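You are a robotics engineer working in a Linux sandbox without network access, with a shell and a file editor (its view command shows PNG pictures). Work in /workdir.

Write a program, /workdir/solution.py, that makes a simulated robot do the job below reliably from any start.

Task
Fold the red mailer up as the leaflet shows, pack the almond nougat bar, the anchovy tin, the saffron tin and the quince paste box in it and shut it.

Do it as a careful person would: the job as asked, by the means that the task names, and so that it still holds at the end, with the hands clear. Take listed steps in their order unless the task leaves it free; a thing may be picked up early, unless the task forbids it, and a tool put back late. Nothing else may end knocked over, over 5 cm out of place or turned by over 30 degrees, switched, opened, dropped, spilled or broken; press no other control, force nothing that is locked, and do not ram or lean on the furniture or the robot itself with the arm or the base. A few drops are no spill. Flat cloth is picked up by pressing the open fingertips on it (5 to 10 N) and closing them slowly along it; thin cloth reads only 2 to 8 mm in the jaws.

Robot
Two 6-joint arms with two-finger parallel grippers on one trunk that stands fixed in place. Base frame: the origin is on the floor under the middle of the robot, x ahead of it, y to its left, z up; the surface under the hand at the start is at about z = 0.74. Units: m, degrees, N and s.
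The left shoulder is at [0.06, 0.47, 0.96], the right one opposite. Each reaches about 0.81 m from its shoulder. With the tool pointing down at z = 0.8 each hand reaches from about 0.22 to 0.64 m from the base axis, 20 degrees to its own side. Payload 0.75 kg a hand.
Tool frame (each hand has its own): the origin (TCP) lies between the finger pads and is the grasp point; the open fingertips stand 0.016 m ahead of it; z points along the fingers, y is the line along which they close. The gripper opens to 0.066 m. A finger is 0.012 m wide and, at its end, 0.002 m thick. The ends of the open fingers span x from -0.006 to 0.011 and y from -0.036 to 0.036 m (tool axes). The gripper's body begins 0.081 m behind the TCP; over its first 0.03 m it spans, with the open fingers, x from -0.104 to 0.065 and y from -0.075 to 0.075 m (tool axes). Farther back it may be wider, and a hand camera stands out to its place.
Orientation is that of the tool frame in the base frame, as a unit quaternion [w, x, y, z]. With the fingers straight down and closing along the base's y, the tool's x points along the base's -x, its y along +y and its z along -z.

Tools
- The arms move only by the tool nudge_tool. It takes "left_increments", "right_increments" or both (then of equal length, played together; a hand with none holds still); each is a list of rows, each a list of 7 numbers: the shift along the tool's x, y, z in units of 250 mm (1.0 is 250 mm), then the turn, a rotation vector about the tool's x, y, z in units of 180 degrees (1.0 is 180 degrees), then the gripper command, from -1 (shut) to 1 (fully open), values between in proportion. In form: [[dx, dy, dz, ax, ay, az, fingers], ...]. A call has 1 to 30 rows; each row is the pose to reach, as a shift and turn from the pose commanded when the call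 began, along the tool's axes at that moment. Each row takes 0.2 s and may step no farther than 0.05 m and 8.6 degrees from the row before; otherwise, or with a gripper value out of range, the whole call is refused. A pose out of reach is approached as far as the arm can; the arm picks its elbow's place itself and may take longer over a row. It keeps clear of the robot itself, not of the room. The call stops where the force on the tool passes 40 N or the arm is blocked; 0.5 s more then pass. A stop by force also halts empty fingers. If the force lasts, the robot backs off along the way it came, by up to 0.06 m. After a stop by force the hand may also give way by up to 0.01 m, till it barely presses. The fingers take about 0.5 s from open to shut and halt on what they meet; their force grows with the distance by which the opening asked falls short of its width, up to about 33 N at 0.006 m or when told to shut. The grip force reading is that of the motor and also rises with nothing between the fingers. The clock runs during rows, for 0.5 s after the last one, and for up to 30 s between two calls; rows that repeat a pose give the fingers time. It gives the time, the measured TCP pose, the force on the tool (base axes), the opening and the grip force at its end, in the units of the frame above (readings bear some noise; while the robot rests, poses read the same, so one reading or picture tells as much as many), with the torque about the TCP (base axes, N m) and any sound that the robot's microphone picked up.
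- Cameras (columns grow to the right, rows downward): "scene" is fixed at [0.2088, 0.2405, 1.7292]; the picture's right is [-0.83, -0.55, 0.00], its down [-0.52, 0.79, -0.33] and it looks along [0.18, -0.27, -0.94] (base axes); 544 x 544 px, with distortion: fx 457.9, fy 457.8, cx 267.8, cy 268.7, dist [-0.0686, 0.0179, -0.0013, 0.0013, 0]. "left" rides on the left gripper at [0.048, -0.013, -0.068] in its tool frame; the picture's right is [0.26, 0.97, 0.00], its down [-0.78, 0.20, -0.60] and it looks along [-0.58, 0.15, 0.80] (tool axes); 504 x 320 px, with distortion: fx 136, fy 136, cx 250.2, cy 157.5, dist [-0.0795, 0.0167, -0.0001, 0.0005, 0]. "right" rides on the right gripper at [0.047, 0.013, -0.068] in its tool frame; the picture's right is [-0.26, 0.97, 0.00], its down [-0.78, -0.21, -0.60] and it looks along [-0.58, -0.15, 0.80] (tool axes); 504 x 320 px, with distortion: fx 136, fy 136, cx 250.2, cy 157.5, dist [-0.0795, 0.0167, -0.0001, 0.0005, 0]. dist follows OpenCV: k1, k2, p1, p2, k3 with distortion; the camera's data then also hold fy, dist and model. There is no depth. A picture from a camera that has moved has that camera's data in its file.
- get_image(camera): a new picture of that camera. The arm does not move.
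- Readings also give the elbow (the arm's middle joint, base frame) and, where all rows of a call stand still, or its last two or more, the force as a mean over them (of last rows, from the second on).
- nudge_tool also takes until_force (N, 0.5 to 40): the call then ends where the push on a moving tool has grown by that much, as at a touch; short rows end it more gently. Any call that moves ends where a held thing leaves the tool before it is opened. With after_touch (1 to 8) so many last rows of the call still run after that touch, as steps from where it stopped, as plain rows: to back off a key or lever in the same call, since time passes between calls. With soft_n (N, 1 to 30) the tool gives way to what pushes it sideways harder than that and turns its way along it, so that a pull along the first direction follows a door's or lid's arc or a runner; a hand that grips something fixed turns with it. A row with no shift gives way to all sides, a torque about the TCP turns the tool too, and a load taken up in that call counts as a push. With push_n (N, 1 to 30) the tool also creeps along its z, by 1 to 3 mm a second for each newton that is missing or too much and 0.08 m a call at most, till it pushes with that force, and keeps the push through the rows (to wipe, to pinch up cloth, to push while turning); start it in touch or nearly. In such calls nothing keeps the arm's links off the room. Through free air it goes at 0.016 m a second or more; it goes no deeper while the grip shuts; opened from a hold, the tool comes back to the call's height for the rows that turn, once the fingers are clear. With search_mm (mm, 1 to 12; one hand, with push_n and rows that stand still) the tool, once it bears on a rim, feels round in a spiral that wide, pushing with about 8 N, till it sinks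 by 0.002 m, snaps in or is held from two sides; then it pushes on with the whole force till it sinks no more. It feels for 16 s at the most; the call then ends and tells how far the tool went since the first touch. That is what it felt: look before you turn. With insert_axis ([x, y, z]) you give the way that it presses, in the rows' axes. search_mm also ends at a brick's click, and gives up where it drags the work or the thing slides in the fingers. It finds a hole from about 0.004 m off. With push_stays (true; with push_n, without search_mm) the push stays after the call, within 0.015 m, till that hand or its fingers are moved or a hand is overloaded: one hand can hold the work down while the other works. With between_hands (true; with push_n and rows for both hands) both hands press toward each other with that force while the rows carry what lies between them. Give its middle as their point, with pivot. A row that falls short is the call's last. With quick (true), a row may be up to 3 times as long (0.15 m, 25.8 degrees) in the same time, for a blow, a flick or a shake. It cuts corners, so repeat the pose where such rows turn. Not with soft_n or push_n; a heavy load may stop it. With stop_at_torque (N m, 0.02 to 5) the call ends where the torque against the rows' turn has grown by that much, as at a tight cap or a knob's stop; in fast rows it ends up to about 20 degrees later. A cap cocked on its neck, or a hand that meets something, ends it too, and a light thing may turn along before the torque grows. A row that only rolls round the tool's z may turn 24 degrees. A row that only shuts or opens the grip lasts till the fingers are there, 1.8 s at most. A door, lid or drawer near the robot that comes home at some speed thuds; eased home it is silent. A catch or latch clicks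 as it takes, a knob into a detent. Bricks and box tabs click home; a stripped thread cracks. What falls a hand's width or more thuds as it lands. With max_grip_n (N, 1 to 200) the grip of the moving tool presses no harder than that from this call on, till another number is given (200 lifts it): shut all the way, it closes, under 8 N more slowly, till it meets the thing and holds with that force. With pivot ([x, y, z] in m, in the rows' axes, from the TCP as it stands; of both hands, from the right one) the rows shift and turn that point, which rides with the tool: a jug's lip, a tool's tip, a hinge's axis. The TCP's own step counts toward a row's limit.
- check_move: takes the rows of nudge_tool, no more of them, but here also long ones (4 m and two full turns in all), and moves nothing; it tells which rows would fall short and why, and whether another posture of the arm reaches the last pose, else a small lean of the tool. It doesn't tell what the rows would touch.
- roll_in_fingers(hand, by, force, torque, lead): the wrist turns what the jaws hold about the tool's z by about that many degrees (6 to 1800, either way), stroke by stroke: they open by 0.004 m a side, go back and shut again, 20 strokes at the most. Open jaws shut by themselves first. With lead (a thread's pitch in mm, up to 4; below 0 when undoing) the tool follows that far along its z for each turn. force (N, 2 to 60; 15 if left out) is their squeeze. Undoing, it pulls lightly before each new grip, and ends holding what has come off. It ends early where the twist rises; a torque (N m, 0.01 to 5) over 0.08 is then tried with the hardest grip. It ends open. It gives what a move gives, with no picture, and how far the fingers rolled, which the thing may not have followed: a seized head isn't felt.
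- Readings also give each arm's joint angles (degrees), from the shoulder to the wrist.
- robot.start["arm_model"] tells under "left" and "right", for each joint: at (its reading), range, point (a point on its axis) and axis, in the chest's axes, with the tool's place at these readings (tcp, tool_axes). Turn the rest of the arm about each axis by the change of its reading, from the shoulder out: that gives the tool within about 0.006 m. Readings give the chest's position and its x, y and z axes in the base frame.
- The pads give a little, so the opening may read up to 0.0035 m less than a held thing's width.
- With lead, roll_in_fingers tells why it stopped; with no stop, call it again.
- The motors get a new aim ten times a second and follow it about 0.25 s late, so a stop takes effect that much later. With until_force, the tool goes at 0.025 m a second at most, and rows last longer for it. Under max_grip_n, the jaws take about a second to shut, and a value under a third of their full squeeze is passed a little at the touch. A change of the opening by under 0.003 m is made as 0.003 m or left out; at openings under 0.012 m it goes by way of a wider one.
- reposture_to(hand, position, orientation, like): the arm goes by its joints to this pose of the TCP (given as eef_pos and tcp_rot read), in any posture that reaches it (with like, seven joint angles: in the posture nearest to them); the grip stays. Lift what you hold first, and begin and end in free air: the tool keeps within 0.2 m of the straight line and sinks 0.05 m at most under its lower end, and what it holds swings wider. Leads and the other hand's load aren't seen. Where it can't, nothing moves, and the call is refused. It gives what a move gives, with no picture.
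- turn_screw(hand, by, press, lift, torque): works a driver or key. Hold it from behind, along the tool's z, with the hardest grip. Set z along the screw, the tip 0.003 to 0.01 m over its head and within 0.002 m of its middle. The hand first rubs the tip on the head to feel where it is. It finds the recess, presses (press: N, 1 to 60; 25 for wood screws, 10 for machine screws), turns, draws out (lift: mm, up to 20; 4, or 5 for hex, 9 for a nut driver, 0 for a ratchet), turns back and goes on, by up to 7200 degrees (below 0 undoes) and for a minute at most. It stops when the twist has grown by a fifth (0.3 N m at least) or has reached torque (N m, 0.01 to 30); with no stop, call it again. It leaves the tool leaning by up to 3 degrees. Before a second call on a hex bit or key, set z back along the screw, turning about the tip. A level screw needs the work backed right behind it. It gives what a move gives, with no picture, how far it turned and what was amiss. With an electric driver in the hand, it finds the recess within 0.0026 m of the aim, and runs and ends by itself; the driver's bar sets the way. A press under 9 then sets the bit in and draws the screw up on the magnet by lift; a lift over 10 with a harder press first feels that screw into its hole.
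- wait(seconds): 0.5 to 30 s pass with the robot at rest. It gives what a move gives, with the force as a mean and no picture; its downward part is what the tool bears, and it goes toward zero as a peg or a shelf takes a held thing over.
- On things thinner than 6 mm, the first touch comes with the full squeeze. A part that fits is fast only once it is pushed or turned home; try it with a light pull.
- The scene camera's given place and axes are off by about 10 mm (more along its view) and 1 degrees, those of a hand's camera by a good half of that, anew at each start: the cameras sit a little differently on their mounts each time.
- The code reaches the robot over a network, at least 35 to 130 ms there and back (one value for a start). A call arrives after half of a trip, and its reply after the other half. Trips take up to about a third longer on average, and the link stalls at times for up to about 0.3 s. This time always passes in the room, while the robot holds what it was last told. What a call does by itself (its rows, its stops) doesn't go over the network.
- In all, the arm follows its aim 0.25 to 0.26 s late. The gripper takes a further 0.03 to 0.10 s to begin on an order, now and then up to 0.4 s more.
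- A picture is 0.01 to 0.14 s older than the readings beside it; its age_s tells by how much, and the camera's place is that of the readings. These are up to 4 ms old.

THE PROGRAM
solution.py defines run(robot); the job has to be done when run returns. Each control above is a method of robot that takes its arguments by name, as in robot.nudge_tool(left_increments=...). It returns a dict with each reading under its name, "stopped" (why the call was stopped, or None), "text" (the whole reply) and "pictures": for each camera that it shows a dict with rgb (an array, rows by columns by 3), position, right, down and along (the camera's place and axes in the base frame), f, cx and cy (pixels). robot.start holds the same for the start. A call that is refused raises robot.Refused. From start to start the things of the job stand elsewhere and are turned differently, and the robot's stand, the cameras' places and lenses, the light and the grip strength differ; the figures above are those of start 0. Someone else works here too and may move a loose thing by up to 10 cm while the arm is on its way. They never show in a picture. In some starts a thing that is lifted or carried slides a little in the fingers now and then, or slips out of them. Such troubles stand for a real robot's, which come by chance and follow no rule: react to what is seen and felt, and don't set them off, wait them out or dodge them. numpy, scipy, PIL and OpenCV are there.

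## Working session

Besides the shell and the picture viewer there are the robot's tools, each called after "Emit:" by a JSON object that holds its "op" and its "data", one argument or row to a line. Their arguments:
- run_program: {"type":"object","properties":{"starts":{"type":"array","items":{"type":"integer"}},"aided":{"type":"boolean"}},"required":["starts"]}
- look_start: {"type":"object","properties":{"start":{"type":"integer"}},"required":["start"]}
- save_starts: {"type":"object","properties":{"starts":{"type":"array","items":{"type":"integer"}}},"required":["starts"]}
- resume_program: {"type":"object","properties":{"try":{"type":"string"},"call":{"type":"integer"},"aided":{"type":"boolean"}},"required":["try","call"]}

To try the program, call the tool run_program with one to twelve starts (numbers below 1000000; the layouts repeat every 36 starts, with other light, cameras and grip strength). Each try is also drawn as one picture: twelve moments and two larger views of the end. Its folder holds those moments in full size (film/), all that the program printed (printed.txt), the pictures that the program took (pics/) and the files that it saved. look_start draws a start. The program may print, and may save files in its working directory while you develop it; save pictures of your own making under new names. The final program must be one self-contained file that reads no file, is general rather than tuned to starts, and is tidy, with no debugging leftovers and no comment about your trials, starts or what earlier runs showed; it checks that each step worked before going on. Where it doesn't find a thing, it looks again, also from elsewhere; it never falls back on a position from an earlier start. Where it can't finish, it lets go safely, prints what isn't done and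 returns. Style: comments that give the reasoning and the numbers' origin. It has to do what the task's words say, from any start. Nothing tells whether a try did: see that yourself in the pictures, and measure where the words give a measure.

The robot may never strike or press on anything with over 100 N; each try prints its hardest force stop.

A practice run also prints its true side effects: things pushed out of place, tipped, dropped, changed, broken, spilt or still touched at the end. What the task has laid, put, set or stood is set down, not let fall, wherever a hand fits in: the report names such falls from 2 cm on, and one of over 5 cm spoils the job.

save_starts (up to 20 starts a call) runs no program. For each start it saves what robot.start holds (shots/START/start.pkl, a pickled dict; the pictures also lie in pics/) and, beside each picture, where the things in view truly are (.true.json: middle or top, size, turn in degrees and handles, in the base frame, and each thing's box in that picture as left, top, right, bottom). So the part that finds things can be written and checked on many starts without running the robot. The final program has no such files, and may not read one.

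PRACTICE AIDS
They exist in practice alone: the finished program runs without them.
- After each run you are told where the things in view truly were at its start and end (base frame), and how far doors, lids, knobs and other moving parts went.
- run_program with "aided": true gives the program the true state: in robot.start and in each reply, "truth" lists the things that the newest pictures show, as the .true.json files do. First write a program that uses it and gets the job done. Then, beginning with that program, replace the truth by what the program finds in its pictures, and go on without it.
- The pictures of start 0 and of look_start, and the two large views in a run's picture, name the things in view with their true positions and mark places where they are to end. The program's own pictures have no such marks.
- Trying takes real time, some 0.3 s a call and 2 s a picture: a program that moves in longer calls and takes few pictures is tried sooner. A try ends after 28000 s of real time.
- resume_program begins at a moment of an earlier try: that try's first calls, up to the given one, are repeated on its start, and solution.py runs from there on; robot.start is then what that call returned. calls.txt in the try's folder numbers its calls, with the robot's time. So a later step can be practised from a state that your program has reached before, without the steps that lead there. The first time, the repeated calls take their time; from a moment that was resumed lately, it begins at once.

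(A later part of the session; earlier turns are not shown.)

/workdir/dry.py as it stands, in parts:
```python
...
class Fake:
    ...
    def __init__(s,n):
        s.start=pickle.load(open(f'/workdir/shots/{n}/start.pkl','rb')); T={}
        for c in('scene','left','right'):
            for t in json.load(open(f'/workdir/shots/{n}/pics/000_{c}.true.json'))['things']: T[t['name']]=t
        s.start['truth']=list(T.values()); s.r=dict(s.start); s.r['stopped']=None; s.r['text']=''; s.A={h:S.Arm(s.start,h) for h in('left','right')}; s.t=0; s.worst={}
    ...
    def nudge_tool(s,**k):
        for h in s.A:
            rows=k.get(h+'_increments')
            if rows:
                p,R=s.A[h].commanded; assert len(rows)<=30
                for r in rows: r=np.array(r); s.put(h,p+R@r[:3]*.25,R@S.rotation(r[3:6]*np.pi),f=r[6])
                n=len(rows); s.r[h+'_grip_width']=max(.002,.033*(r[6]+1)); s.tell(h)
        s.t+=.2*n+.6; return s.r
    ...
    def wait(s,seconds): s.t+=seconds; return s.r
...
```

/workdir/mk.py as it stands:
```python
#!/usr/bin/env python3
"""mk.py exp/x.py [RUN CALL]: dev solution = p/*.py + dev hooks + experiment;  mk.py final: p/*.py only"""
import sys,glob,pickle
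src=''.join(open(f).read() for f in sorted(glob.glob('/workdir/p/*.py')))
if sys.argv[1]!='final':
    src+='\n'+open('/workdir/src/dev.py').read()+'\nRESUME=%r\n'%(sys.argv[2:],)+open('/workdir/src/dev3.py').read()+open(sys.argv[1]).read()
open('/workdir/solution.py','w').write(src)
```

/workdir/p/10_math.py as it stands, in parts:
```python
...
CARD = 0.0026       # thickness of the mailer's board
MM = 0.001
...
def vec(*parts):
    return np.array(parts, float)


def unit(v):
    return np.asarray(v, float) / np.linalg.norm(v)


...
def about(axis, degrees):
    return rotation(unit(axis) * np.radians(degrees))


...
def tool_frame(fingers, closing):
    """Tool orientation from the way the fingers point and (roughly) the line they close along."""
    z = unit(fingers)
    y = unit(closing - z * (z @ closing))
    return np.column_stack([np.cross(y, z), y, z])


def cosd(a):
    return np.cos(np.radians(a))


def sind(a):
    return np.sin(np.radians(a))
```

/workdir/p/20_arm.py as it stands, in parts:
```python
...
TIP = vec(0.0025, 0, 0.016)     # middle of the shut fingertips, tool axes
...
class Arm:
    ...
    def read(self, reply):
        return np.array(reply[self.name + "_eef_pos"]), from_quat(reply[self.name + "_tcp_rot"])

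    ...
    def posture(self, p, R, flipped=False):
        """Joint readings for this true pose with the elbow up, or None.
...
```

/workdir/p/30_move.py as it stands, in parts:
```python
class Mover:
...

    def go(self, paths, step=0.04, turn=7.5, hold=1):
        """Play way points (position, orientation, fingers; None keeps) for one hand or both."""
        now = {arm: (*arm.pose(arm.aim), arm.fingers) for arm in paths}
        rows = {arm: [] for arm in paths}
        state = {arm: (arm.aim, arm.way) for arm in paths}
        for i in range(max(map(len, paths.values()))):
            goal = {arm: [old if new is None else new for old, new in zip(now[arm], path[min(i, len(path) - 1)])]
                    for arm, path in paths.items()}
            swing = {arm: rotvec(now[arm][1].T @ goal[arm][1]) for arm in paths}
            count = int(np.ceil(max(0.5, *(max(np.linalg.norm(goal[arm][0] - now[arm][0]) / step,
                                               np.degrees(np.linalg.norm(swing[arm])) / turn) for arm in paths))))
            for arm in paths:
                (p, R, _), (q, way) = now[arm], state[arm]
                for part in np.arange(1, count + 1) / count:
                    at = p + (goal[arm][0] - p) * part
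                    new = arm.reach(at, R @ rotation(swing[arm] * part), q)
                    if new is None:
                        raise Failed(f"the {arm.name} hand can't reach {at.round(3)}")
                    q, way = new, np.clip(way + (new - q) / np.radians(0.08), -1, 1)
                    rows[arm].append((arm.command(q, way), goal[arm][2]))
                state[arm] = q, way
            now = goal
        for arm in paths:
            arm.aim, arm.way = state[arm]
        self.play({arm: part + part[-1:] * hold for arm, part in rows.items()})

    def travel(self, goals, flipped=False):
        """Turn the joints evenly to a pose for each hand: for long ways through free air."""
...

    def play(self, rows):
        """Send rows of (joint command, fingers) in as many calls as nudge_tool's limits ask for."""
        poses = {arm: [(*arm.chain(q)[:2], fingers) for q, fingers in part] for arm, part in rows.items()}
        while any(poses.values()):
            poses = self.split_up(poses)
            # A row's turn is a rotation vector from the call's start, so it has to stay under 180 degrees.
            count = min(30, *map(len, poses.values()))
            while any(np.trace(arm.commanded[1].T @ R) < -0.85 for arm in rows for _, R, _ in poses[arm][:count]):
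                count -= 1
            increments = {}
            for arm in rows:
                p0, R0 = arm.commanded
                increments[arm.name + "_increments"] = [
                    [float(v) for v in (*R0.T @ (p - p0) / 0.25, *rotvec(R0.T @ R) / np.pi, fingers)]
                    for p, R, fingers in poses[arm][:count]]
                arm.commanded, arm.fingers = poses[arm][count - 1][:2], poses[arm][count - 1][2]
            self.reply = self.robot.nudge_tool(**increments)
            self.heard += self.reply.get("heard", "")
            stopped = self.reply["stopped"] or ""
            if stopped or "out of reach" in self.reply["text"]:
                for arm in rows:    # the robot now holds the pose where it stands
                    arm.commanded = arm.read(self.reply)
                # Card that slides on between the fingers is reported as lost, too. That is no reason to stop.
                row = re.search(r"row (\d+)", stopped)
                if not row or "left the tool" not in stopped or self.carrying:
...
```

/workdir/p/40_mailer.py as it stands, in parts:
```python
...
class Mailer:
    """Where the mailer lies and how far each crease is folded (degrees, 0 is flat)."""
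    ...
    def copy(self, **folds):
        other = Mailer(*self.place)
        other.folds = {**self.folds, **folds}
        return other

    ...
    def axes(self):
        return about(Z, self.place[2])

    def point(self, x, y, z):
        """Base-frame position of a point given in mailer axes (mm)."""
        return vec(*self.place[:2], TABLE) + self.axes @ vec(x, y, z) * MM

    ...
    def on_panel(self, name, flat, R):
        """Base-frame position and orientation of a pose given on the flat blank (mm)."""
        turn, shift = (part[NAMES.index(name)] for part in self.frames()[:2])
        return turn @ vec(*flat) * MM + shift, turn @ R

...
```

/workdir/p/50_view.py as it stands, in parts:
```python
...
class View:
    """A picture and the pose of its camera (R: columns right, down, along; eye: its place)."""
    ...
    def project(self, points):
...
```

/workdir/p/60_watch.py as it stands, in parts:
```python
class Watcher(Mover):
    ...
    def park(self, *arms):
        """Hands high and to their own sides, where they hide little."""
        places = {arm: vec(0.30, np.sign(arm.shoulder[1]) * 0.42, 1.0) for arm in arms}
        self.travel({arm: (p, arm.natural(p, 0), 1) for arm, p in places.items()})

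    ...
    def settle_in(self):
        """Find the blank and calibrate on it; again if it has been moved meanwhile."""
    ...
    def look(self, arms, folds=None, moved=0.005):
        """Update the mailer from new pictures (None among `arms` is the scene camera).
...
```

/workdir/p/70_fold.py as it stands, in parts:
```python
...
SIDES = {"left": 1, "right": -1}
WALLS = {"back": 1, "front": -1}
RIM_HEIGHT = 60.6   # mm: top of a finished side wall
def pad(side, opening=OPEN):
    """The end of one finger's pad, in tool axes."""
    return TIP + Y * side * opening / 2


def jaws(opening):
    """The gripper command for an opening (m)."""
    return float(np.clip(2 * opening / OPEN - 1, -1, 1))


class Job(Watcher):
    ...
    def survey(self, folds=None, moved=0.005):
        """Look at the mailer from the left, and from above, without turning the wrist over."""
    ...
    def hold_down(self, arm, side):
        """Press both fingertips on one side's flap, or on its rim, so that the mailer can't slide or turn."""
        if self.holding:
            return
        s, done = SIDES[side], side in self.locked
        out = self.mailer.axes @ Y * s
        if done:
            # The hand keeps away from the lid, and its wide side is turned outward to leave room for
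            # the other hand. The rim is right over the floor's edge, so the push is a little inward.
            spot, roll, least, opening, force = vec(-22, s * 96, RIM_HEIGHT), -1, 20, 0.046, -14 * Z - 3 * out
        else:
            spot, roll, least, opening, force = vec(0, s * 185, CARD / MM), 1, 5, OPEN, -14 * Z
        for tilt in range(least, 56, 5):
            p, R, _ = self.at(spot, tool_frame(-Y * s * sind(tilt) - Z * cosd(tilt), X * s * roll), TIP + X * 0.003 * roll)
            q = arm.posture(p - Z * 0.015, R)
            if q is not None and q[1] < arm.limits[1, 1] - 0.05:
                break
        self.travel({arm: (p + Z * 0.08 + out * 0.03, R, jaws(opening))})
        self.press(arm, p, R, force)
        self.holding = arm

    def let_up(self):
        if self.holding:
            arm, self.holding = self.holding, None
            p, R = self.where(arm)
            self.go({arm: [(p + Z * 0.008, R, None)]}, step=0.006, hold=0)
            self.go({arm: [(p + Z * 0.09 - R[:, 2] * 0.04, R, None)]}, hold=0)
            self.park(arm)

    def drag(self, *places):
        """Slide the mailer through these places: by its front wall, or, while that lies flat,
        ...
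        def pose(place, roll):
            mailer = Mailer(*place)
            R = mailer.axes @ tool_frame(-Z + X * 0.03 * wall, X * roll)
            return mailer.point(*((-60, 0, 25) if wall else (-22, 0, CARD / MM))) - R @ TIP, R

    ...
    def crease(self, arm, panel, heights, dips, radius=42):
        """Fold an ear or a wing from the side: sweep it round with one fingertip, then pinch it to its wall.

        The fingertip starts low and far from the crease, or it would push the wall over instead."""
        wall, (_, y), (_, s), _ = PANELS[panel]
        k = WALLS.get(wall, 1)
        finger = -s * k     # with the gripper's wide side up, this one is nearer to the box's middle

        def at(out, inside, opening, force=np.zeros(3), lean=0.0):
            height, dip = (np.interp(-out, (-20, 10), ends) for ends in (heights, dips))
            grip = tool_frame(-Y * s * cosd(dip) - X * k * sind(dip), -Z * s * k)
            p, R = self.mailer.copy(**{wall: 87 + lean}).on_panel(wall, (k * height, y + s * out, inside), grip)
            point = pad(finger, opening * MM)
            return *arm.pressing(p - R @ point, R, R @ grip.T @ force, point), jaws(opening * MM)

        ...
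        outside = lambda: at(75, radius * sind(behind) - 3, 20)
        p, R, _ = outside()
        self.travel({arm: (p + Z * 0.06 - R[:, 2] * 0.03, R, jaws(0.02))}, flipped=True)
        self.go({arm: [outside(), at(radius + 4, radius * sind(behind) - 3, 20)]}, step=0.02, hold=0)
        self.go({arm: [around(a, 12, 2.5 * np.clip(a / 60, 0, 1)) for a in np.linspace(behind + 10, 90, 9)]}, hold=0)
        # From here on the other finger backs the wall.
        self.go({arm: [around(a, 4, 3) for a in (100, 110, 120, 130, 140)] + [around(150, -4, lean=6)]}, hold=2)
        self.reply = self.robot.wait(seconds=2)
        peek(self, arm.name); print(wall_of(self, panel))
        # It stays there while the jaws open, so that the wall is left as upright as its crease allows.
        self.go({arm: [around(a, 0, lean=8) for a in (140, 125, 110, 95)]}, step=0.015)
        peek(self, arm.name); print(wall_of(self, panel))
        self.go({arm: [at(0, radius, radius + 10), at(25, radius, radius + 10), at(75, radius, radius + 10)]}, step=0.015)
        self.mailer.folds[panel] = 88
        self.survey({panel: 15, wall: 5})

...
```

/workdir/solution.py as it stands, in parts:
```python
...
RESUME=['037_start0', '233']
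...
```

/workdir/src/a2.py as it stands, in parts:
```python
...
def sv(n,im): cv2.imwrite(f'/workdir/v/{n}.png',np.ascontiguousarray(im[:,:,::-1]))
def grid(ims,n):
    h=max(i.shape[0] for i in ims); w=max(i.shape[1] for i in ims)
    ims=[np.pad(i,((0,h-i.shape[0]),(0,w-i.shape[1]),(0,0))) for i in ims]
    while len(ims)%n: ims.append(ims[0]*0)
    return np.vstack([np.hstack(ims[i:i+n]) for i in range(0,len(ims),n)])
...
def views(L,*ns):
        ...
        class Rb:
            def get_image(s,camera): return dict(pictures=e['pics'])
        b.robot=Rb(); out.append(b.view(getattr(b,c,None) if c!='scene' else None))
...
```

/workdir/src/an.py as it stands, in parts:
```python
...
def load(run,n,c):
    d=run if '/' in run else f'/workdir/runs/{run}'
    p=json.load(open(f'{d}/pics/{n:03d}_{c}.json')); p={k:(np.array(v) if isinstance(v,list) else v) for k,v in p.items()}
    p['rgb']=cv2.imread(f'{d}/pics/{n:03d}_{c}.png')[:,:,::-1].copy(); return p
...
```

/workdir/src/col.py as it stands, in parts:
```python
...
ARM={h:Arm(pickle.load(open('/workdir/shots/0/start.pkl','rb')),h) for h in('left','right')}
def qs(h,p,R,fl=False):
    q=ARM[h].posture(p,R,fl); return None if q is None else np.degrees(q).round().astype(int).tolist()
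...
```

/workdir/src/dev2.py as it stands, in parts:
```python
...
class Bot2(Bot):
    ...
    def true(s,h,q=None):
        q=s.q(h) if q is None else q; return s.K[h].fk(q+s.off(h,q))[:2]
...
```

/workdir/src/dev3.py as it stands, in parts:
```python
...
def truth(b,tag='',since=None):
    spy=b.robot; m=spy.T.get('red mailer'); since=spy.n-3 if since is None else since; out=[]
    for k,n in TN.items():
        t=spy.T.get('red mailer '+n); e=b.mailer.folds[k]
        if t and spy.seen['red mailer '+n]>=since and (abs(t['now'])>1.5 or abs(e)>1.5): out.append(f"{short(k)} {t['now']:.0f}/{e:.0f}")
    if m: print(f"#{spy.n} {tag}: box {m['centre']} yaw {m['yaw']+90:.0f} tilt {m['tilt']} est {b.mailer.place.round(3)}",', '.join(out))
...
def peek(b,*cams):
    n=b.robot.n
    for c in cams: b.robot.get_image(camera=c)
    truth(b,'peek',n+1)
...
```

```bash
cd /workdir && cat >> src/a2.py <<'E'
def TT(n):
    T={}
    for c in('scene','left','right'):
        for t in json.load(open(f'/workdir/shots/{n}/pics/000_{c}.true.json'))['things']: T[t['name']]=t
    return T
INAMES=['almond nougat bar','anchovy tin','quince paste box','saffron tin']
def rect(c,yaw,a,b): 
    R=about(Z,yaw)[:2,:2]; return np.array([vec(*c[:2])+R@(vec(i*a,j*b)/2) for i,j in((1,1),(-1,1),(-1,-1),(1,-1))])
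E
cat > /tmp/t4.py <<'E'
exec(open('/workdir/src/a2.py').read())
A=ARM['right']
for n in range(36):
    T=TT(n); m=T['red mailer']
    if 'black treats tray' in T: c,ty=T['black treats tray']['centre'],T['black treats tray']['yaw']
    else:
        a,b=(vec(*T[k]['centre'][:2]) for k in INAMES[:2]); d=unit(a-b); c=b-d*.02; ty=np.degrees(np.arctan2(d[1],d[0]))-90
    P=rect(c,ty,.19+.03,.29+.03).astype(np.float32); best=None
    xmin=max(.32,min(.37,m['centre'][0]-.04))
    for yaw in(0,-10,-20):
      for x in np.arange(xmin,.42,.01):
        for y in np.arange(.04,.25,.005):
            if cv2.intersectConvexConvex(P,rect((x,y),yaw,.122,.2).astype(np.float32))[0]<=0: break
        d=np.hypot(x-.06,y+.47)
        if best is None or d<best[0]: best=(d,x,y,yaw)
    M=Mailer(*best[1:])
    for tilt in range(0,50,2):
        R=M.axes@tool_frame(Y*sind(tilt)-Z*cosd(tilt),-X); q=A.posture(M.point(-5,0,4)-R@TIP,R)
        if q is not None and q[1]<A.limits[1,1]-.04: break
    its=[]
    for k in INAMES:
        t=T.get(k)
        if not t: its.append(None); continue
        u=vec(cosd(t['yaw']),sind(t['yaw']),0); ok=[]
        for ta in range(-35,36,5):
            R=tool_frame(u*sind(ta)-Z*cosd(ta),np.cross(Z,u)); p=vec(*t['centre'][:2],.745)-R@TIP
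            if any((q:=A.posture(p,R@about(Z,r))) is not None and q[1]<A.limits[1,1]-.04 for r in(0,180)): ok.append(ta)
        its.append((min(ok),max(ok)) if len(ok)<15 and ok else 'all' if ok else 'NONE')
    if tilt>4 or its!=['all']*4: print(n,'x0',m['centre'][0],'box',np.round(best[1:],3),'tilt',tilt,its)
E
python3 /tmp/t4.py
```

```text
1 x0 0.35 box [0.32 0.04 0.  ] tilt 0 ['all', 'all', (-35, 5), (-35, 20)]
3 x0 0.293 box [0.32 0.04 0.  ] tilt 0 ['all', 'all', (-35, 30), (-35, 10)]
4 x0 0.296 box [0.32 0.04 0.  ] tilt 0 ['all', 'all', (-35, 10), (-35, 5)]
5 x0 0.344 box [0.32 0.04 0.  ] tilt 0 ['all', 'all', (-35, 10), (-35, 25)]
6 x0 0.29 box [0.32 0.16 0.  ] tilt 30 [(-30, 35), 'all', 'all', 'all']
8 x0 0.314 box [0.32 0.04 0.  ] tilt 0 ['NONE', 'all', 'all', 'all']
9 x0 0.349 box [0.32 0.04 0.  ] tilt 0 ['all', 'all', (-35, -5), (-35, 10)]
10 x0 0.341 box [0.32 0.04 0.  ] tilt 0 ['NONE', 'all', 'all', (-30, 35)]
13 x0 0.406 box [0.37 0.04 0.  ] tilt 2 ['all', 'all', (-35, 10), (-35, -5)]
15 x0 0.398 box [0.36 0.04 0.  ] tilt 0 ['NONE', (-25, 35), (-25, 35), (-30, 35)]
16 x0 0.344 box [0.32 0.04 0.  ] tilt 0 ['all', 'all', (-35, 30), (-35, 15)]
18 x0 0.303 box [  0.32   0.07 -20.  ] tilt 2 ['NONE', 'all', 'all', 'all']
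19 x0 0.347 box [0.32 0.04 0.  ] tilt 0 ['all', 'all', (-35, 30), (-35, 30)]
22 x0 0.302 box [0.32 0.08 0.  ] tilt 6 [(-35, 5), (-35, 25), 'all', 'all']
23 x0 0.304 box [0.32 0.04 0.  ] tilt 0 ['all', 'all', (-35, 15), (-35, 25)]
24 x0 0.247 box [0.32 0.04 0.  ] tilt 0 [(-35, 25), 'all', 'all', 'all']
26 x0 0.303 box [0.32 0.04 0.  ] tilt 0 ['all', 'all', (-35, 10), (-35, 20)]
28 x0 0.361 box [0.32 0.04 0.  ] tilt 0 [(-35, 25), 'all', 'all', 'all']
29 x0 0.297 box [0.32 0.13 0.  ] tilt 20 ['all', 'all', 'all', (-35, 15)]
30 x0 0.359 box [0.32 0.04 0.  ] tilt 0 ['NONE', (-25, 35), (-30, 35), 'all']
31 x0 0.41 box [0.37 0.14 0.  ] tilt 34 [(-35, 0), (-35, 10), 'all', (-25, 35)]
32 x0 0.405 box [0.36 0.04 0.  ] tilt 0 ['all', 'all', (-35, 25), (-35, 15)]
34 x0 0.302 box [0.32 0.04 0.  ] tilt 0 ['all', 'all', (-35, 20), (-35, 25)]
35 x0 0.391 box [  0.35   0.07 -20.  ] tilt 6 [(-35, -5), (-35, 15), 'all', (-30, 35)]
```

```bash
cd /workdir && cat > /tmp/t5.py <<'E'
exec(open('/workdir/src/a2.py').read())
ims=[]
for n in range(0,36):
    st=pickle.load(open(f'shots/{n}/start.pkl','rb')); v=View(st['pictures']['scene']); T=TT(n)
    c=np.mean([T[k]['centre'] for k in INAMES if k in T],0); u=v.project(c).round().astype(int)
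    im=np.pad(v.rgb,((90,90),(90,90),(0,0)))[u[1]+10:u[1]+170,u[0]+10:u[0]+170].copy(); cv2.putText(im,str(n),(2,12),0,.45,(255,255,0),1); ims.append(im)
sv('a',grid(ims,9))
for n in(8,10,15,18,30):
    t=TT(n)[INAMES[0]]; d=vec(*t['centre'][:2])-vec(.06,-.47); print(n,t['centre'],round(np.linalg.norm(d),3),'axis to radial',round((t['yaw']-np.degrees(np.arctan2(d[1],d[0])))%180))
E
python3 /tmp/t5.py
```

```text
8 [0.572, -0.152, 0.752] 0.603 axis to radial 90
10 [0.558, -0.086, 0.752] 0.629 axis to radial 82
15 [0.639, -0.173, 0.752] 0.651 axis to radial 93
18 [0.518, -0.035, 0.752] 0.632 axis to radial 90
30 [0.57, -0.118, 0.752] 0.62 axis to radial 108
```

View /workdir/v/a.png

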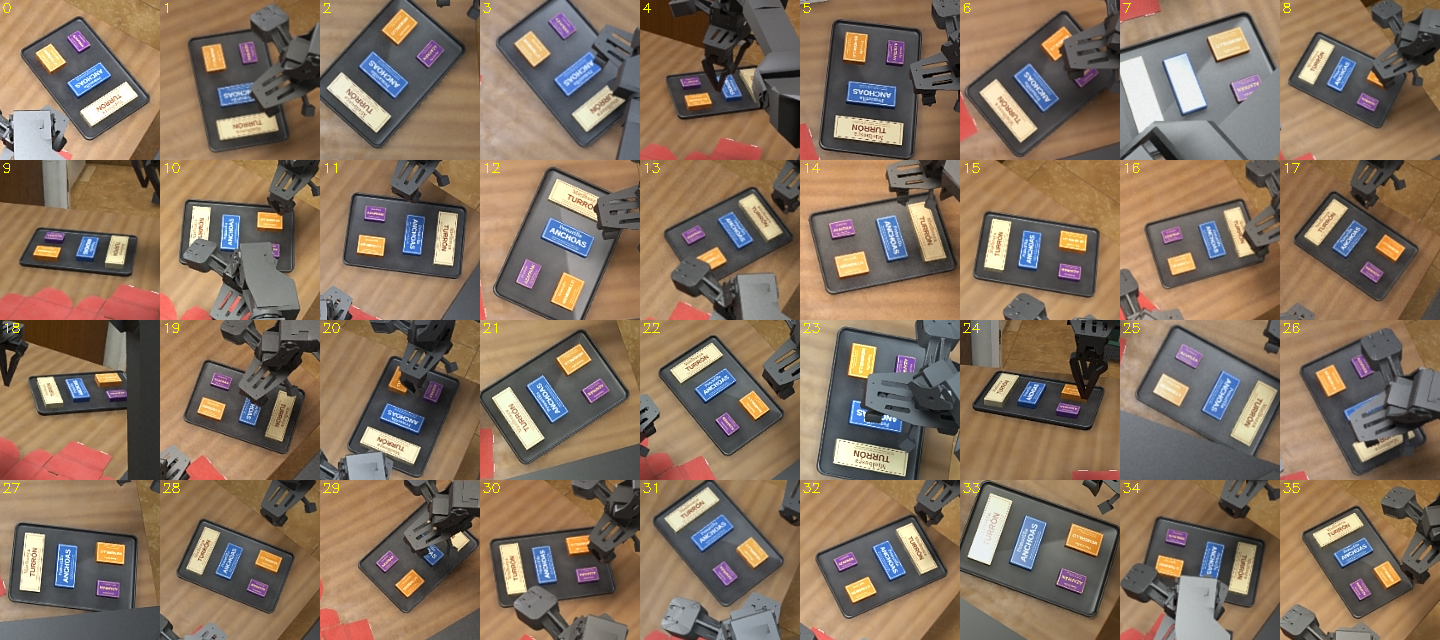

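```bash
cd /workdir
python3 - <<'E'
s=open('p/30_move.py').read()
s=s.replace("turn=7.5, hold=1):","turn=7.5, hold=1, **options):").replace("for arm, part in rows.items()})\n\n    def travel","for arm, part in rows.items()}, **options)\n\n    def travel").replace("def play(self, rows):","def play(self, rows, **options):").replace("nudge_tool(**increments)","nudge_tool(**increments, **options)")
open('p/30_move.py','w').write(s)
s=open('p/70_fold.py').read()
s=s.replace('''        finger = -s * k     # with''','''        # A wall is left a little beyond upright; the lid stays as it is.
        rest, give = (87, 1) if wall in WALLS else (self.mailer.folds[wall], 0)
        finger = -s * k     # with''').replace("self.mailer.copy(**{wall: 87 + lean})","self.mailer.copy(**{wall: rest + give * lean})")
s=s.replace("self.survey({panel: 15, wall: 5})","self.survey({panel: 15, wall: 5 if give else 12})")
s=s.replace("(-60, 0, 25) if wall","(-60, 0, 36) if wall")
s=s.replace("spot, roll, least, opening, force = vec(-22, s * 96, RIM_HEIGHT), -1, 20, 0.046,","spot, roll, least, opening, force = vec(-26, s * 96, RIM_HEIGHT), -1, 25, 0.042,")
s+='''
    def open_lid(self):
        """Clamp the tuck flap from its free edge and bend it in, while the lid is laid back out of the hands' way."""
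        arm, folds = self.left, self.mailer.folds

        def at(lid, tuck, fingers=-1.0, radius=22):
            p, R = self.mailer.copy(lid=lid, tuck=tuck).on_panel("tuck", (231.6 + radius, 15, 0), tool_frame(-X, Z))
            return p - R @ TIP, R, fingers

        start = vec(folds["lid"], folds["tuck"])
        self.travel({arm: at(*start, 0.3, 85)})
        self.look([arm], {"lid": 6, "tuck": 6})
        start = vec(folds["lid"], folds["tuck"])
        self.go({arm: [at(*start, 0.3, 60), at(*start, 0.3)] + [at(*start, fingers) for fingers in (-0.1, -0.4, -0.7, -1)]}, step=0.02, hold=2)
        print('width', self.reply['left_grip_width'])
        self.go({arm: [at(*start + (vec(-90, 138) - start) * part) for part in np.linspace(0.1, 1, 10)]}, step=0.015)
        self.reply = self.robot.wait(seconds=8)
        peek(self, 'left', 'scene', 'right')
        self.go({arm: [at(-75, 120), at(-60, 100), at(-47, 82), at(-47, 82, -0.6), at(-47, 82, -0.2), at(-47, 82, -0.2, 85)]}, step=0.02, hold=0)
        folds.update(lid=-47, tuck=82)
        self.survey({"lid": 12, "tuck": 15})
'''
open('p/70_fold.py','w').write(s)
E
cat > p/80_pack.py <<'E'


# ---------------------------------------------------------------- packing
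# The fingers thicken so fast that they only fit in over the middle of the box, so the items are
# stacked there: three layers of 17 mm under a lid 55 mm above the floor.

# name: length, width and height (mm), and its place in the stack (y in mailer axes, layer)
ITEMS = {"anchovy tin": ((100, 46, 17), (0, 0)),
         "quince paste box": ((64, 46, 17), (34, 1)),
         "saffron tin": ((52, 36, 16), (-31, 1)),
         "almond nougat bar": ((135, 46, 17), (0, 2))}


class Packer(Job):

    def within_reach(self, arm, p, R):
        q = arm.posture(p, R)
        return q is not None and q[1] < arm.limits[1, 1] - 0.045

    def plan_grasp(self, foot, yaw, spot):
        """A grip across the item's width that is within reach both where it lies and at its spot in the box.

        Returns the item's axes (y along it), and the tool's place and orientation in them."""
        arm = self.right
        for tilt, lean in sorted(((tilt, lean) for tilt in range(0, 41, 4) for lean in (0, -4, 4, -8, 8)),
                                 key=lambda pair: pair[0] + 4 * abs(pair[1])):
            # The gripper's narrow side is the lower one.
            R = about(Y, lean) @ tool_frame(Y * sind(tilt) - Z * cosd(tilt), -X)
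            p = Z * MM * (4 + 5 * sind(tilt) + 23 * abs(sind(lean))) - R @ TIP
            if self.within_reach(arm, spot + self.mailer.axes @ p, self.mailer.axes @ R):
                ways = [axes for axes in (about(Z, yaw - 90), about(Z, yaw + 90))
                        if self.within_reach(arm, foot + axes @ p, axes @ R)]
                if ways:
                    return min(ways, key=lambda axes: abs(arm.posture(foot + axes @ p, axes @ R)[5] + 0.5)), p, R
        return None

    def pack(self, name):
        arm, ((_, width, _), (y, layer)) = self.right, ITEMS[name]
        spot = lambda: self.mailer.point(-1, y, CARD / MM + 17 * layer)
        foot, yaw = self.find_item(name)
        axes, p, R = self.plan_grasp(foot, yaw, spot())
        print(name, 'tool z', R[:, 2].round(2))
        wide = jaws((width + 16) * MM)
        self.travel({arm: (foot + axes @ p + Z * 0.09, axes @ R, wide)})
        self.go({arm: [(foot + axes @ p + Z * 0.025, None, None)]}, hold=0)
        self.go({arm: [(foot + axes @ p, None, None)]}, step=0.007)
        self.go({arm: [(None, None, -1)]}, hold=5, max_grip_n=12)
        print('  grip', self.reply['right_grip_width'], self.reply['right_gripper_force'])
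        self.carrying = True
        self.go({arm: [(foot + axes @ p + Z * 0.03, None, None), (foot + axes @ p + Z * 0.085, None, None)]}, step=0.02, hold=0)
        above = lambda height: (spot() + self.mailer.axes @ p + Z * height, self.mailer.axes @ R, None)
        high = 0.085 - 0.017 * layer
        self.travel({arm: above(high)})
        self.look([arm], moved=0.003); truth(self)
        self.go({arm: [above(high), above(0.012)]}, step=0.015, hold=0)
        self.go({arm: [above(-0.0015)]}, step=0.004)
        self.carrying = False
        self.go({arm: [(None, None, jaws((width + 6) * MM))]}, hold=3, max_grip_n=200)
        self.go({arm: [above(0.02), above(high + 0.02)]}, step=0.012, hold=0)
        peek(self, 'right'); print('  ', self.robot.T[name])
E
cat > exp/k1.py <<'E'
def _find(b,name):
    t=b.robot.T[name]; off=vec(*getattr(b,'off',(0,0)),0)
    return vec(*t['centre'][:2],.744)+off,t['yaw']
Packer.find_item=_find
def main(b):
    L,Rr=b.left,b.right; b.__class__=Packer
    if not RESUME:
        b.settle_in(); b.mailer.place[:]=(.41,.104,-181); b.locked|={'left','right'}
        b.mailer.folds.update({'front':90,'back':90,**{s+' '+k:v for s in SIDES for k,v in(('outer',90),('rim',80),('inner',100),('back ear',90),('front ear',90))}})
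    b.off=(.003,-.001)
    b.hold_down(Rr,'left')
    b.crease(L,'right wing',(152,160),(15,15),34); truth(b)
    b.drag(vec(.415,.15,-170),vec(.415,.15,-5),vec(.345,.06,-5)); truth(b)
    b.hold_down(Rr,'right')
    b.crease(L,'left wing',(152,160),(15,15),34); truth(b)
    b.open_lid(); truth(b)
    b.let_up(); b.park(L)
    for n in ITEMS: b.pack(n)
    b.park(Rr); b.survey({'lid':5,'tuck':5}); truth(b)
E
python3 mk.py exp/k1.py && python3 dry.py -g 0 | grep -vE "park|survey" | cut -c1-170
```

```text
  ['hold_down:820'] right [44, 37, 69, 21, 57, 126] 
  ['hold_down:821', 'press:799'] right [46, 46, 65, 22, 51, 126] 
  ['hold_down:821', 'press:800'] right [48, 49, 67, 22, 50, 125] f+/LO:-12 f+/LR:-23 f+/LI:-5 f-/LO:-10 f-/LR:-21 f-/LI:-3 f+/LFE:-8 rail/LW:-10 f-/LBE:-6
  ['crease:970'] *left [-7, 15, 139, -104, -80, 25] 
  ['crease:970'] left [-7, 15, 139, -104, -80, 25] 
  ['crease:971'] left [7, 31, 137, -87, -74, 12] 
  ['crease:972'] left [14, 31, 127, -84, -72, 20] f+/RW:-6
  ['crease:974'] left [16, 32, 126, -81, -71, 22] f-/lid:-4 f-/RW:-11
None
  ['crease:978'] left [13, 33, 126, -84, -72, 21] f-/lid:-6 f-/RW:-6
None
  ['crease:980'] left [-1, 32, 128, -97, -77, 19] 
  ['drag:838', 'let_up:828'] right [48, 46, 66, 22, 51, 125] f+/LR:0 f+/LI:0 f-/LO:4 f-/LR:0 f-/LI:0 rail/LW:-8
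  ['drag:838', 'let_up:829'] right [46, 36, 62, 19, 65, 130] 
  ['drag:838', 'let_up:830'] right [12, -21, 122, 0, 78, 0] 
  ['drag:849'] *left [17, 18, 90, 0, 72, -74] 
  ['drag:849'] left [17, 18, 90, 0, 72, -74] 
  ['drag:850'] left [42, 46, 50, 1, 84, -50] 
  ['drag:857'] left [42, 48, 55, 1, 78, -49] 
  ['drag:859'] left [42, 52, 57, 1, 71, -50] f+/front:0 f-/front:-3
  ['drag:860'] left [38, 28, 102, 1, 47, 56] f+/front:-5 f-/front:-6 f+/RR:-12 f+/RI:-6 f-/RR:-12 f-/RI:-6 f+/RFE:-4 f+/RO:-6 f-/RFE:-4 f-/RO:-5 cube/RW:-15 f-/RW:-16 rai
  ['drag:860'] left [62, 34, 92, -2, 52, 148] f+/RBE:-2 f+/RW:-30 f+/RO:-8 f+/RR:-13 f+/RI:-10 f-/RBE:-1 f-/RW:-22 f-/RO:-2 f-/RR:-13 f-/RI:-7 rail/RW:-69 cube/lid:-25 cu
  ['drag:860'] left [62, 34, 92, -2, 52, 148] rail/lid:-12
  ['drag:866'] left [62, 32, 91, -2, 52, 148] f+/front:-1
  ['drag:867'] left [43, -6, 125, -1, 58, 128] 
  ['hold_down:820'] right [53, 16, 104, 21, 39, 134] 
  ['hold_down:821', 'press:799'] right [55, 27, 101, 25, 31, 131] f+/RW:-7
  ['hold_down:821', 'press:800'] right [56, 30, 103, 25, 30, 129] f+/RW:-4 f+/RR:-14 f+/RI:-1 f-/RR:-5 f-/RI:-1 f+/RO:-6 f-/RO:-5 f-/RFE:-1 f-/front:-2 f+/RFE:-1 minx:0.2
  ['crease:970'] *left [3, 31, 105, -102, -81, 43] 
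  ['crease:970'] left [3, 31, 105, -102, -81, 43] 
  ['crease:971'] left [12, 42, 103, -92, -74, 36] 
  ['crease:972'] left [19, 36, 112, -86, -71, 31] f-/LW:-5
  ['crease:974'] left [21, 37, 111, -83, -69, 31] f+/lid:-1 f+/LW:-2
None
  ['crease:978'] left [19, 36, 114, -85, -71, 29] f+/lid:2 f+/LW:1
None
  ['crease:980'] left [7, 36, 115, -95, -76, 27] 
  ['open_lid:1057'] *left [49, 37, 41, 0, 101, 134] 
  ['open_lid:1057'] left [49, 37, 41, 0, 101, 134] 
  ['open_lid:1060'] left [49, 35, 56, 0, 87, 134] f+/tuck:-2 f-/tuck:-1
width 0.002
FAIL [('main', 1225), ('open_lid', 1062), ('go', 237)] Failed("the left hand can't reach [0.492 0.065 0.845]")
real 5
start 0 sim time 110
```

```bash
cd /workdir && cat > /tmp/t6.py <<'E'
exec(open('/workdir/src/a2.py').read())
A=ARM['left']
for pl in((.345,.06,-5),(.345,.06,-15),(.37,.05,-15),(.33,.16,-15)):
  for cl,side in((1,0),(1,20),(-1,0),(-1,20)):
    out=[]
    for part in(0,.3,.5,.7,.85,1):
        m=Mailer(*pl).copy(back=90,lid=-90*part,tuck=138*part)
        p,R=m.on_panel('tuck',(253.6,15,0),tool_frame(-X*cosd(side)-Y*sind(side),Z*cl)); q=qs('left',p-R@TIP,R)
        out.append(None if q is None else (q[1],q[2],q[4],q[5]))
    print(pl,cl,side,out)
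E
python3 /tmp/t6.py
```

```text
(0.345, 0.06, -5) 1 0 [(37, 56, 87, 134), (36, 61, 73, 137), (36, 68, 60, 142), (37, 75, 48, 154), (39, 81, 41, 169), (42, 85, 37, -170)]
(0.345, 0.06, -5) 1 20 [(26, 76, 66, 122), (27, 80, 51, 121), (28, 84, 37, 122), (30, 90, 22, 131), (33, 95, 11, 163), (37, 98, 13, -128)]
(0.345, 0.06, -5) -1 0 [(38, 54, 88, -46), (37, 60, 74, -43), (37, 66, 61, -37), (38, 74, 49, -26), (40, 79, 41, -11), (43, 84, 38, 9)]
(0.345, 0.06, -5) -1 20 [(27, 75, 66, -57), (27, 79, 51, -58), (28, 83, 38, -57), (30, 89, 22, -48), (33, 94, 12, -17), (37, 98, 14, 49)]
(0.345, 0.06, -15) 1 0 [(39, 52, 89, 125), (38, 58, 73, 127), (37, 65, 59, 132), (38, 73, 44, 143), (40, 79, 35, 159), None]
(0.345, 0.06, -15) 1 20 [(30, 70, 71, 113), (30, 73, 55, 110), (31, 79, 41, 108), (33, 85, 24, 107), (35, 90, 10, 114), (39, 95, 6, -108)]
(0.345, 0.06, -15) -1 0 [(40, 50, 90, -55), (39, 56, 74, -53), (38, 64, 59, -48), (39, 72, 45, -37), (40, 78, 36, -21), (43, 84, 31, 3)]
(0.345, 0.06, -15) -1 20 [(30, 69, 72, -66), (31, 73, 56, -70), (31, 78, 41, -71), (33, 85, 24, -71), (36, 90, 10, -63), (39, 94, 6, 66)]
(0.37, 0.05, -15) 1 0 [(47, 36, 96, 123), (45, 45, 78, 125), (43, 54, 63, 129), (43, 64, 47, 138), (44, 71, 37, 153), None]
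(0.37, 0.05, -15) 1 20 [(36, 60, 76, 113), (36, 64, 59, 109), (36, 70, 45, 107), (38, 77, 27, 106), (39, 82, 14, 109), (42, 87, -3, 37)]
(0.37, 0.05, -15) -1 0 [(49, 34, 97, -56), (46, 43, 79, -55), (44, 53, 64, -51), (44, 63, 48, -41), (45, 70, 38, -28), (47, 76, 31, -5)]
(0.37, 0.05, -15) -1 20 [(36, 59, 76, -66), (36, 63, 60, -70), (36, 69, 45, -72), (38, 76, 28, -73), (40, 82, 14, -69), (42, 87, 3, 28)]
(0.33, 0.16, -15) 1 0 [(20, 83, 77, 118), (20, 87, 60, 121), (21, 92, 46, 128), (24, 99, 31, 143), (26, 104, 23, 170), (31, 109, 23, -150)]
(0.33, 0.16, -15) 1 20 [(16, 93, 66, 101), (16, 96, 49, 97), (18, 100, 34, 91), (21, 106, 17, 79), (25, 111, 6, 21), (29, 115, -16, 117)]
(0.33, 0.16, -15) -1 0 [(21, 82, 77, -62), (21, 86, 61, -58), (22, 92, 47, -52), (24, 98, 32, -36), (27, 104, 24, -10), (31, 108, 24, 29)]
(0.33, 0.16, -15) -1 20 [(16, 92, 66, -78), (16, 95, 50, -82), (18, 100, 35, -87), (21, 106, 17, -99), (24, 110, 5, -155), (29, 115, -15, -65)]
```

```bash
cd /workdir && sed -i 's/(231.6 + radius, 15, 0), tool_frame(-X, Z))/(231.6 + radius, 20, 0), tool_frame(-X, -Z))/' p/70_fold.py && python3 mk.py exp/k1.py && python3 dry.py -g 0 | grep -E "open_lid|pack|FAIL|start|tool" | cut -c1-170
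```

```text
  ['open_lid:1057'] *left [49, 37, 41, 0, 101, -46] 
  ['open_lid:1057'] left [49, 37, 41, 0, 101, -46] 
  ['open_lid:1060'] left [49, 35, 56, 0, 87, -46] f+/tuck:-1 f-/tuck:-2
  ['open_lid:1062'] left [54, 42, 85, -68, 38, 10] rail/tuck:-41 wrist/tuck:-55 d405/tuck:-34 rail/lid:-41 cube/tuck:3 cube/lid:-3 wrist/lid:-35 d405/lid:-33 d405/RW:-3
  ['open_lid:1065'] left [57, 23, 81, -33, 55, -24] rail/lid:-34 rail/tuck:-40 cube/lid:3 cube/tuck:-2 wrist/lid:-9 wrist/tuck:-50 d405/lid:1 d405/tuck:-31 f-/tuck:-17
  ['open_lid:1067', 'survey:794'] left [42, 1, 122, 0, 56, -21] 
anchovy tin tool z [ 0.    0.07 -1.  ]
  ['pack:1111'] right [31, 18, 106, 3, 51, -38] 
  ['pack:1112'] right [31, 26, 110, 4, 41, -39] 
  ['pack:1113'] right [31, 29, 110, 4, 37, -39] 
  ['pack:1114'] right [31, 29, 110, 4, 37, -39] 
  ['pack:1117'] right [31, 17, 107, 3, 51, -38] 
  ['pack:1120'] right [62, 60, 31, 1, 85, -23] f+/RW:-13 f-/RW:-15
  ['pack:1122'] right [62, 64, 37, 2, 74, -24] 
  ['pack:1123'] right [62, 65, 37, 2, 73, -24] 
  ['pack:1125'] right [62, 65, 37, 2, 73, -24] f+/front:4
  ['pack:1126'] right [62, 59, 27, 1, 88, -23] 
quince paste box tool z [ 0.    0.21 -0.98]
  ['pack:1111'] right [29, 29, 86, -12, 56, 58] f-/tuck:-27 f-/RW:0 f+/tuck:-14 f+/RW:-10
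  ['pack:1112'] right [29, 37, 89, -13, 47, 61] 
  ['pack:1113'] right [29, 40, 89, -14, 44, 62] 
  ['pack:1114'] right [29, 40, 89, -14, 44, 62] 
  ['pack:1117'] right [29, 29, 86, -11, 55, 58] 
  ['pack:1120'] right [62, 62, 27, 5, 79, -24] f+/lid:-19 f+/tuck:-24 f+/RW:-16 f-/lid:-13 f-/tuck:-33 f-/RW:-22
  ['pack:1122'] right [62, 64, 33, 5, 70, -25] 
  ['pack:1123'] right [62, 65, 34, 5, 69, -25] 
  ['pack:1125'] right [62, 65, 34, 5, 69, -25] 
  ['pack:1126'] right [62, 62, 22, 5, 83, -23] 
saffron tin tool z [ 0.  0. -1.]
  ['pack:1111'] right [18, 24, 95, 0, 60, 41] f-/tuck:-31 f-/lid:2 f+/tuck:-19 f+/RW:0
  ['pack:1112'] right [18, 32, 97, 0, 50, 41] 
  ['pack:1113'] right [18, 35, 97, 0, 47, 41] 
  ['pack:1114'] right [18, 35, 97, 0, 47, 41] 
  ['pack:1117'] right [18, 24, 94, 0, 59, 41] 
  ['pack:1120'] right [61, 54, 43, 0, 82, -25] f+/RW:-15 f-/RW:-21
  ['pack:1122'] right [61, 57, 47, 0, 75, -25] 
  ['pack:1123'] right [61, 58, 47, 0, 73, -25] 
  ['pack:1125'] right [61, 58, 47, 0, 73, -25] 
  ['pack:1126'] right [61, 51, 40, 0, 86, -25] 
almond nougat bar tool z [ 0.    0.07 -1.  ]
  ['pack:1111'] right [41, 10, 117, 2, 48, -28] f-/RW:3
  ['pack:1112'] right [41, 20, 120, 3, 36, -28] 
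  ['pack:1113'] right [41, 24, 120, 3, 32, -29] 
  ['pack:1114'] right [41, 24, 120, 3, 32, -29] 
  ['pack:1117'] right [41, 11, 117, 2, 47, -27] 
  ['pack:1120'] right [62, 60, 31, 1, 85, -23] 
  ['pack:1122'] right [62, 61, 36, 2, 79, -24] 
  ['pack:1123'] right [62, 62, 37, 2, 77, -24] 
  ['pack:1125'] right [62, 62, 37, 2, 77, -24] 
  ['pack:1126'] right [62, 59, 27, 1, 88, -23] 
start 0 sim time 228
```

```bash
cd /workdir && python3 - <<'E'
s=open('p/80_pack.py').read()
s=s.replace('''        self.travel({arm: above(high)})
        self.look([arm], moved=0.003); truth(self)
''','''        # The way in leads over the front of the right wall, clear of the lid and its wing.
        gate = lambda y: (self.mailer.point(-35, y, 90) + self.mailer.axes @ p, self.mailer.axes @ R, None)
        self.travel({arm: gate(-200)})
        self.go({arm: [gate(-70), above(high)]}, step=0.025)
        self.look([arm], moved=0.003); truth(self)
''').replace('''        peek(self, 'right'); print('  ', self.robot.T[name])
''','''        peek(self, 'right'); print('  ', self.robot.T[name])
        self.go({arm: [gate(-70), gate(-200)]}, hold=0)
''').replace("above(0.02), above(high + 0.02)]}, step=0.012, hold=0)","above(0.02), above(high)]}, step=0.012)").replace("self.robot.T[name])","{k:v for k,v in self.robot.T[name].items() if k in('centre','yaw','tilt')})")
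open('p/80_pack.py','w').write(s)
E
python3 mk.py exp/k1.py && python3 dry.py -g 0 | grep -E "pack|FAIL|start|tool" | grep -E ":-?[0-9]+$|FAIL|start" | cut -c1-170; python3 mk.py exp/k1.py 039_start0 267
```

```text
  ['pack:1128'] right [61, 65, 37, 2, 73, -24] f-/back:4 f-/lid:3
start 0 sim time 236
```

Emit:
{"op": "resume_program", "data": {
  "try": "039_start0",
  "call": 267,
  "aided": true
}}

```text
start 0: the program ran to its end; ended at 613 s after 11 calls; force stops 0; side effects: parcel lid is still touched; parcel right dust is still touched; parcel left roll is still touched; picture: runs/040_start0/film.png
truly, at the start (base frame, m): red mailer middle [0.35, 0.148, 0.741], turned -80.0 degrees; almond nougat bar middle [0.328, -0.225, 0.752], turned 67.0 degrees; red mailer inside top [0.354, 0.149, 0.743], turned -80.0 degrees; anchovy tin middle [0.4, -0.255, 0.752], turned 67.0 degrees; saffron tin middle [0.476, -0.333, 0.752], turned 157.0 degrees; quince paste box middle [0.508, -0.255, 0.752], turned 157.0 degrees; red mailer right outer wall middle [0.372, 0.023, 0.741], turned to -0.0 degrees (shut 90.0, open 0.0); red mailer right front ear middle [0.286, 0.014, 0.741], turned to -0.0 degrees (shut 90.0, open 0.0); red mailer right wall top middle [0.378, -0.009, 0.741], turned to 0.0 degrees (shut 90.0, open 0.0); red mailer front wall middle [0.264, 0.133, 0.741], turned to 0.0 degrees (shut 90.0, open 0.0); red mailer right back ear middle [0.457, 0.044, 0.741], turned to 0.0 degrees (shut 90.0, open 0.0); red mailer right inner wall middle [0.384, -0.04, 0.741], turned to 0.0 degrees (shut 90.0, open 0.0); red mailer back wall middle [0.437, 0.164, 0.741], turned to -0.0 degrees (shut 90.0, open 0.0); black treats tray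 middle [0.418, -0.263, 0.746], turned 67.0 degrees; red mailer left outer wall middle [0.328, 0.274, 0.741], turned to -0.0 degrees (shut 90.0, open 0.0); red mailer right lid wing middle [0.542, 0.072, 0.741], turned to 0.0 degrees (shut 90.0, open 0.0)
truly, at the end (base frame, m): red mailer middle [0.41, 0.105, 0.743], turned 88.0 degrees; almond nougat bar middle [0.328, -0.225, 0.752], turned 67.0 degrees; red mailer inside top [0.406, 0.105, 0.745], turned 88.0 degrees; anchovy tin middle [0.4, -0.255, 0.752], turned 67.0 degrees; saffron tin middle [0.476, -0.333, 0.752], turned 157.0 degrees; quince paste box middle [0.508, -0.255, 0.752], turned 157.0 degrees; red mailer right lid wing middle [0.364, 0.171, 0.861], turned to 157.3 degrees (shut 90.0, open 0.0); red mailer left wall top middle [0.407, 0.009, 0.8], turned to 80.5 degrees (shut 90.0, open 0.0); red mailer left inner wall middle [0.407, 0.013, 0.772], turned to 98.7 degrees (shut 90.0, open 0.0); red mailer left outer wall middle [0.407, 0.006, 0.771], turned to 90.4 degrees (shut 90.0, open 0.0); red mailer right wall top middle [0.413, 0.199, 0.804], turned to 79.7 degrees (shut 90.0, open 0.0); red mailer lid middle [0.353, 0.104, 0.859], turned to 0.3 degrees (shut 90.0, open 0.0); red mailer left lid wing middle [0.349, -0.004, 0.858], turned to -1.3 degrees (shut 90.0, open 0.0); red mailer right outer wall middle [0.413, 0.202, 0.774], turned to 89.6 degrees (shut 90.0, open 0.0); red mailer back wall middle [0.352, 0.106, 0.773], turned to 91.0 degrees (shut 90.0, open 0.0); red mailer front wall middle [0.469, 0.102, 0.772], turned to 90.1 degrees (shut 90.0, open 0.0)
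truly, parts that move: red mailer right outer wall turns from 90 (shut) to 0 (open) degrees: -0 at the start, -0 to 90.5 on the way, 89.6 at the end; red mailer right front ear turns from 90 (shut) to 0 (open) degrees: -0 at the start, -0 to 92.5 on the way, 89.5 at the end; red mailer right wall top turns from 90 (shut) to 0 (open) degrees: 0 at the start, 0 to 99.3 on the way, 79.7 at the end; red mailer front wall turns from 90 (shut) to 0 (open) degrees: 0 at the start, 0 to 90.1 on the way, 90.1 at the end; red mailer right back ear turns from 90 (shut) to 0 (open) degrees: 0 at the start, 0 to 91.5 on the way, 89.5 at the end; red mailer right inner wall turns from 90 (shut) to 0 (open) degrees: 0 at the start, 0 to 110.2 on the way, 99.5 at the end; red mailer back wall turns from 90 (shut) to 0 (open) degrees: -0 at the start, -0 to 91 on the way, 91 at the end; red mailer left outer wall turns from 90 (shut) to 0 (open) degrees: -0 at the start, -0 to 90.5 on the way, 90.4 at the end
STOP 275 stopped in row 8 (left hand): the held thing left the tool; 
NOTE 275 {'stopped in row 8 (left hand)': 'the held thing left the tool; the commanded pose is now the measured one'}
#278 peek: box [0.41, 0.105, 0.743] yaw 178 tilt 1 est [   0.41     0.104 -181.313] front 90/90, back 91/90, LO 90/88, LR 80/79, LI 99/97, RW 157/0, RO 90/87, RR 80/82
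FAIL [('main', 1225), ('crease', 976), ('wall_of', 1213)] KeyError('red mailer right wing')
real 104
```

```bash
cd /workdir && sed -i 's/; print(wall_of(self, panel))//' p/70_fold.py && python3 mk.py exp/k1.py 039_start0 267
```

```text
(no output)
```

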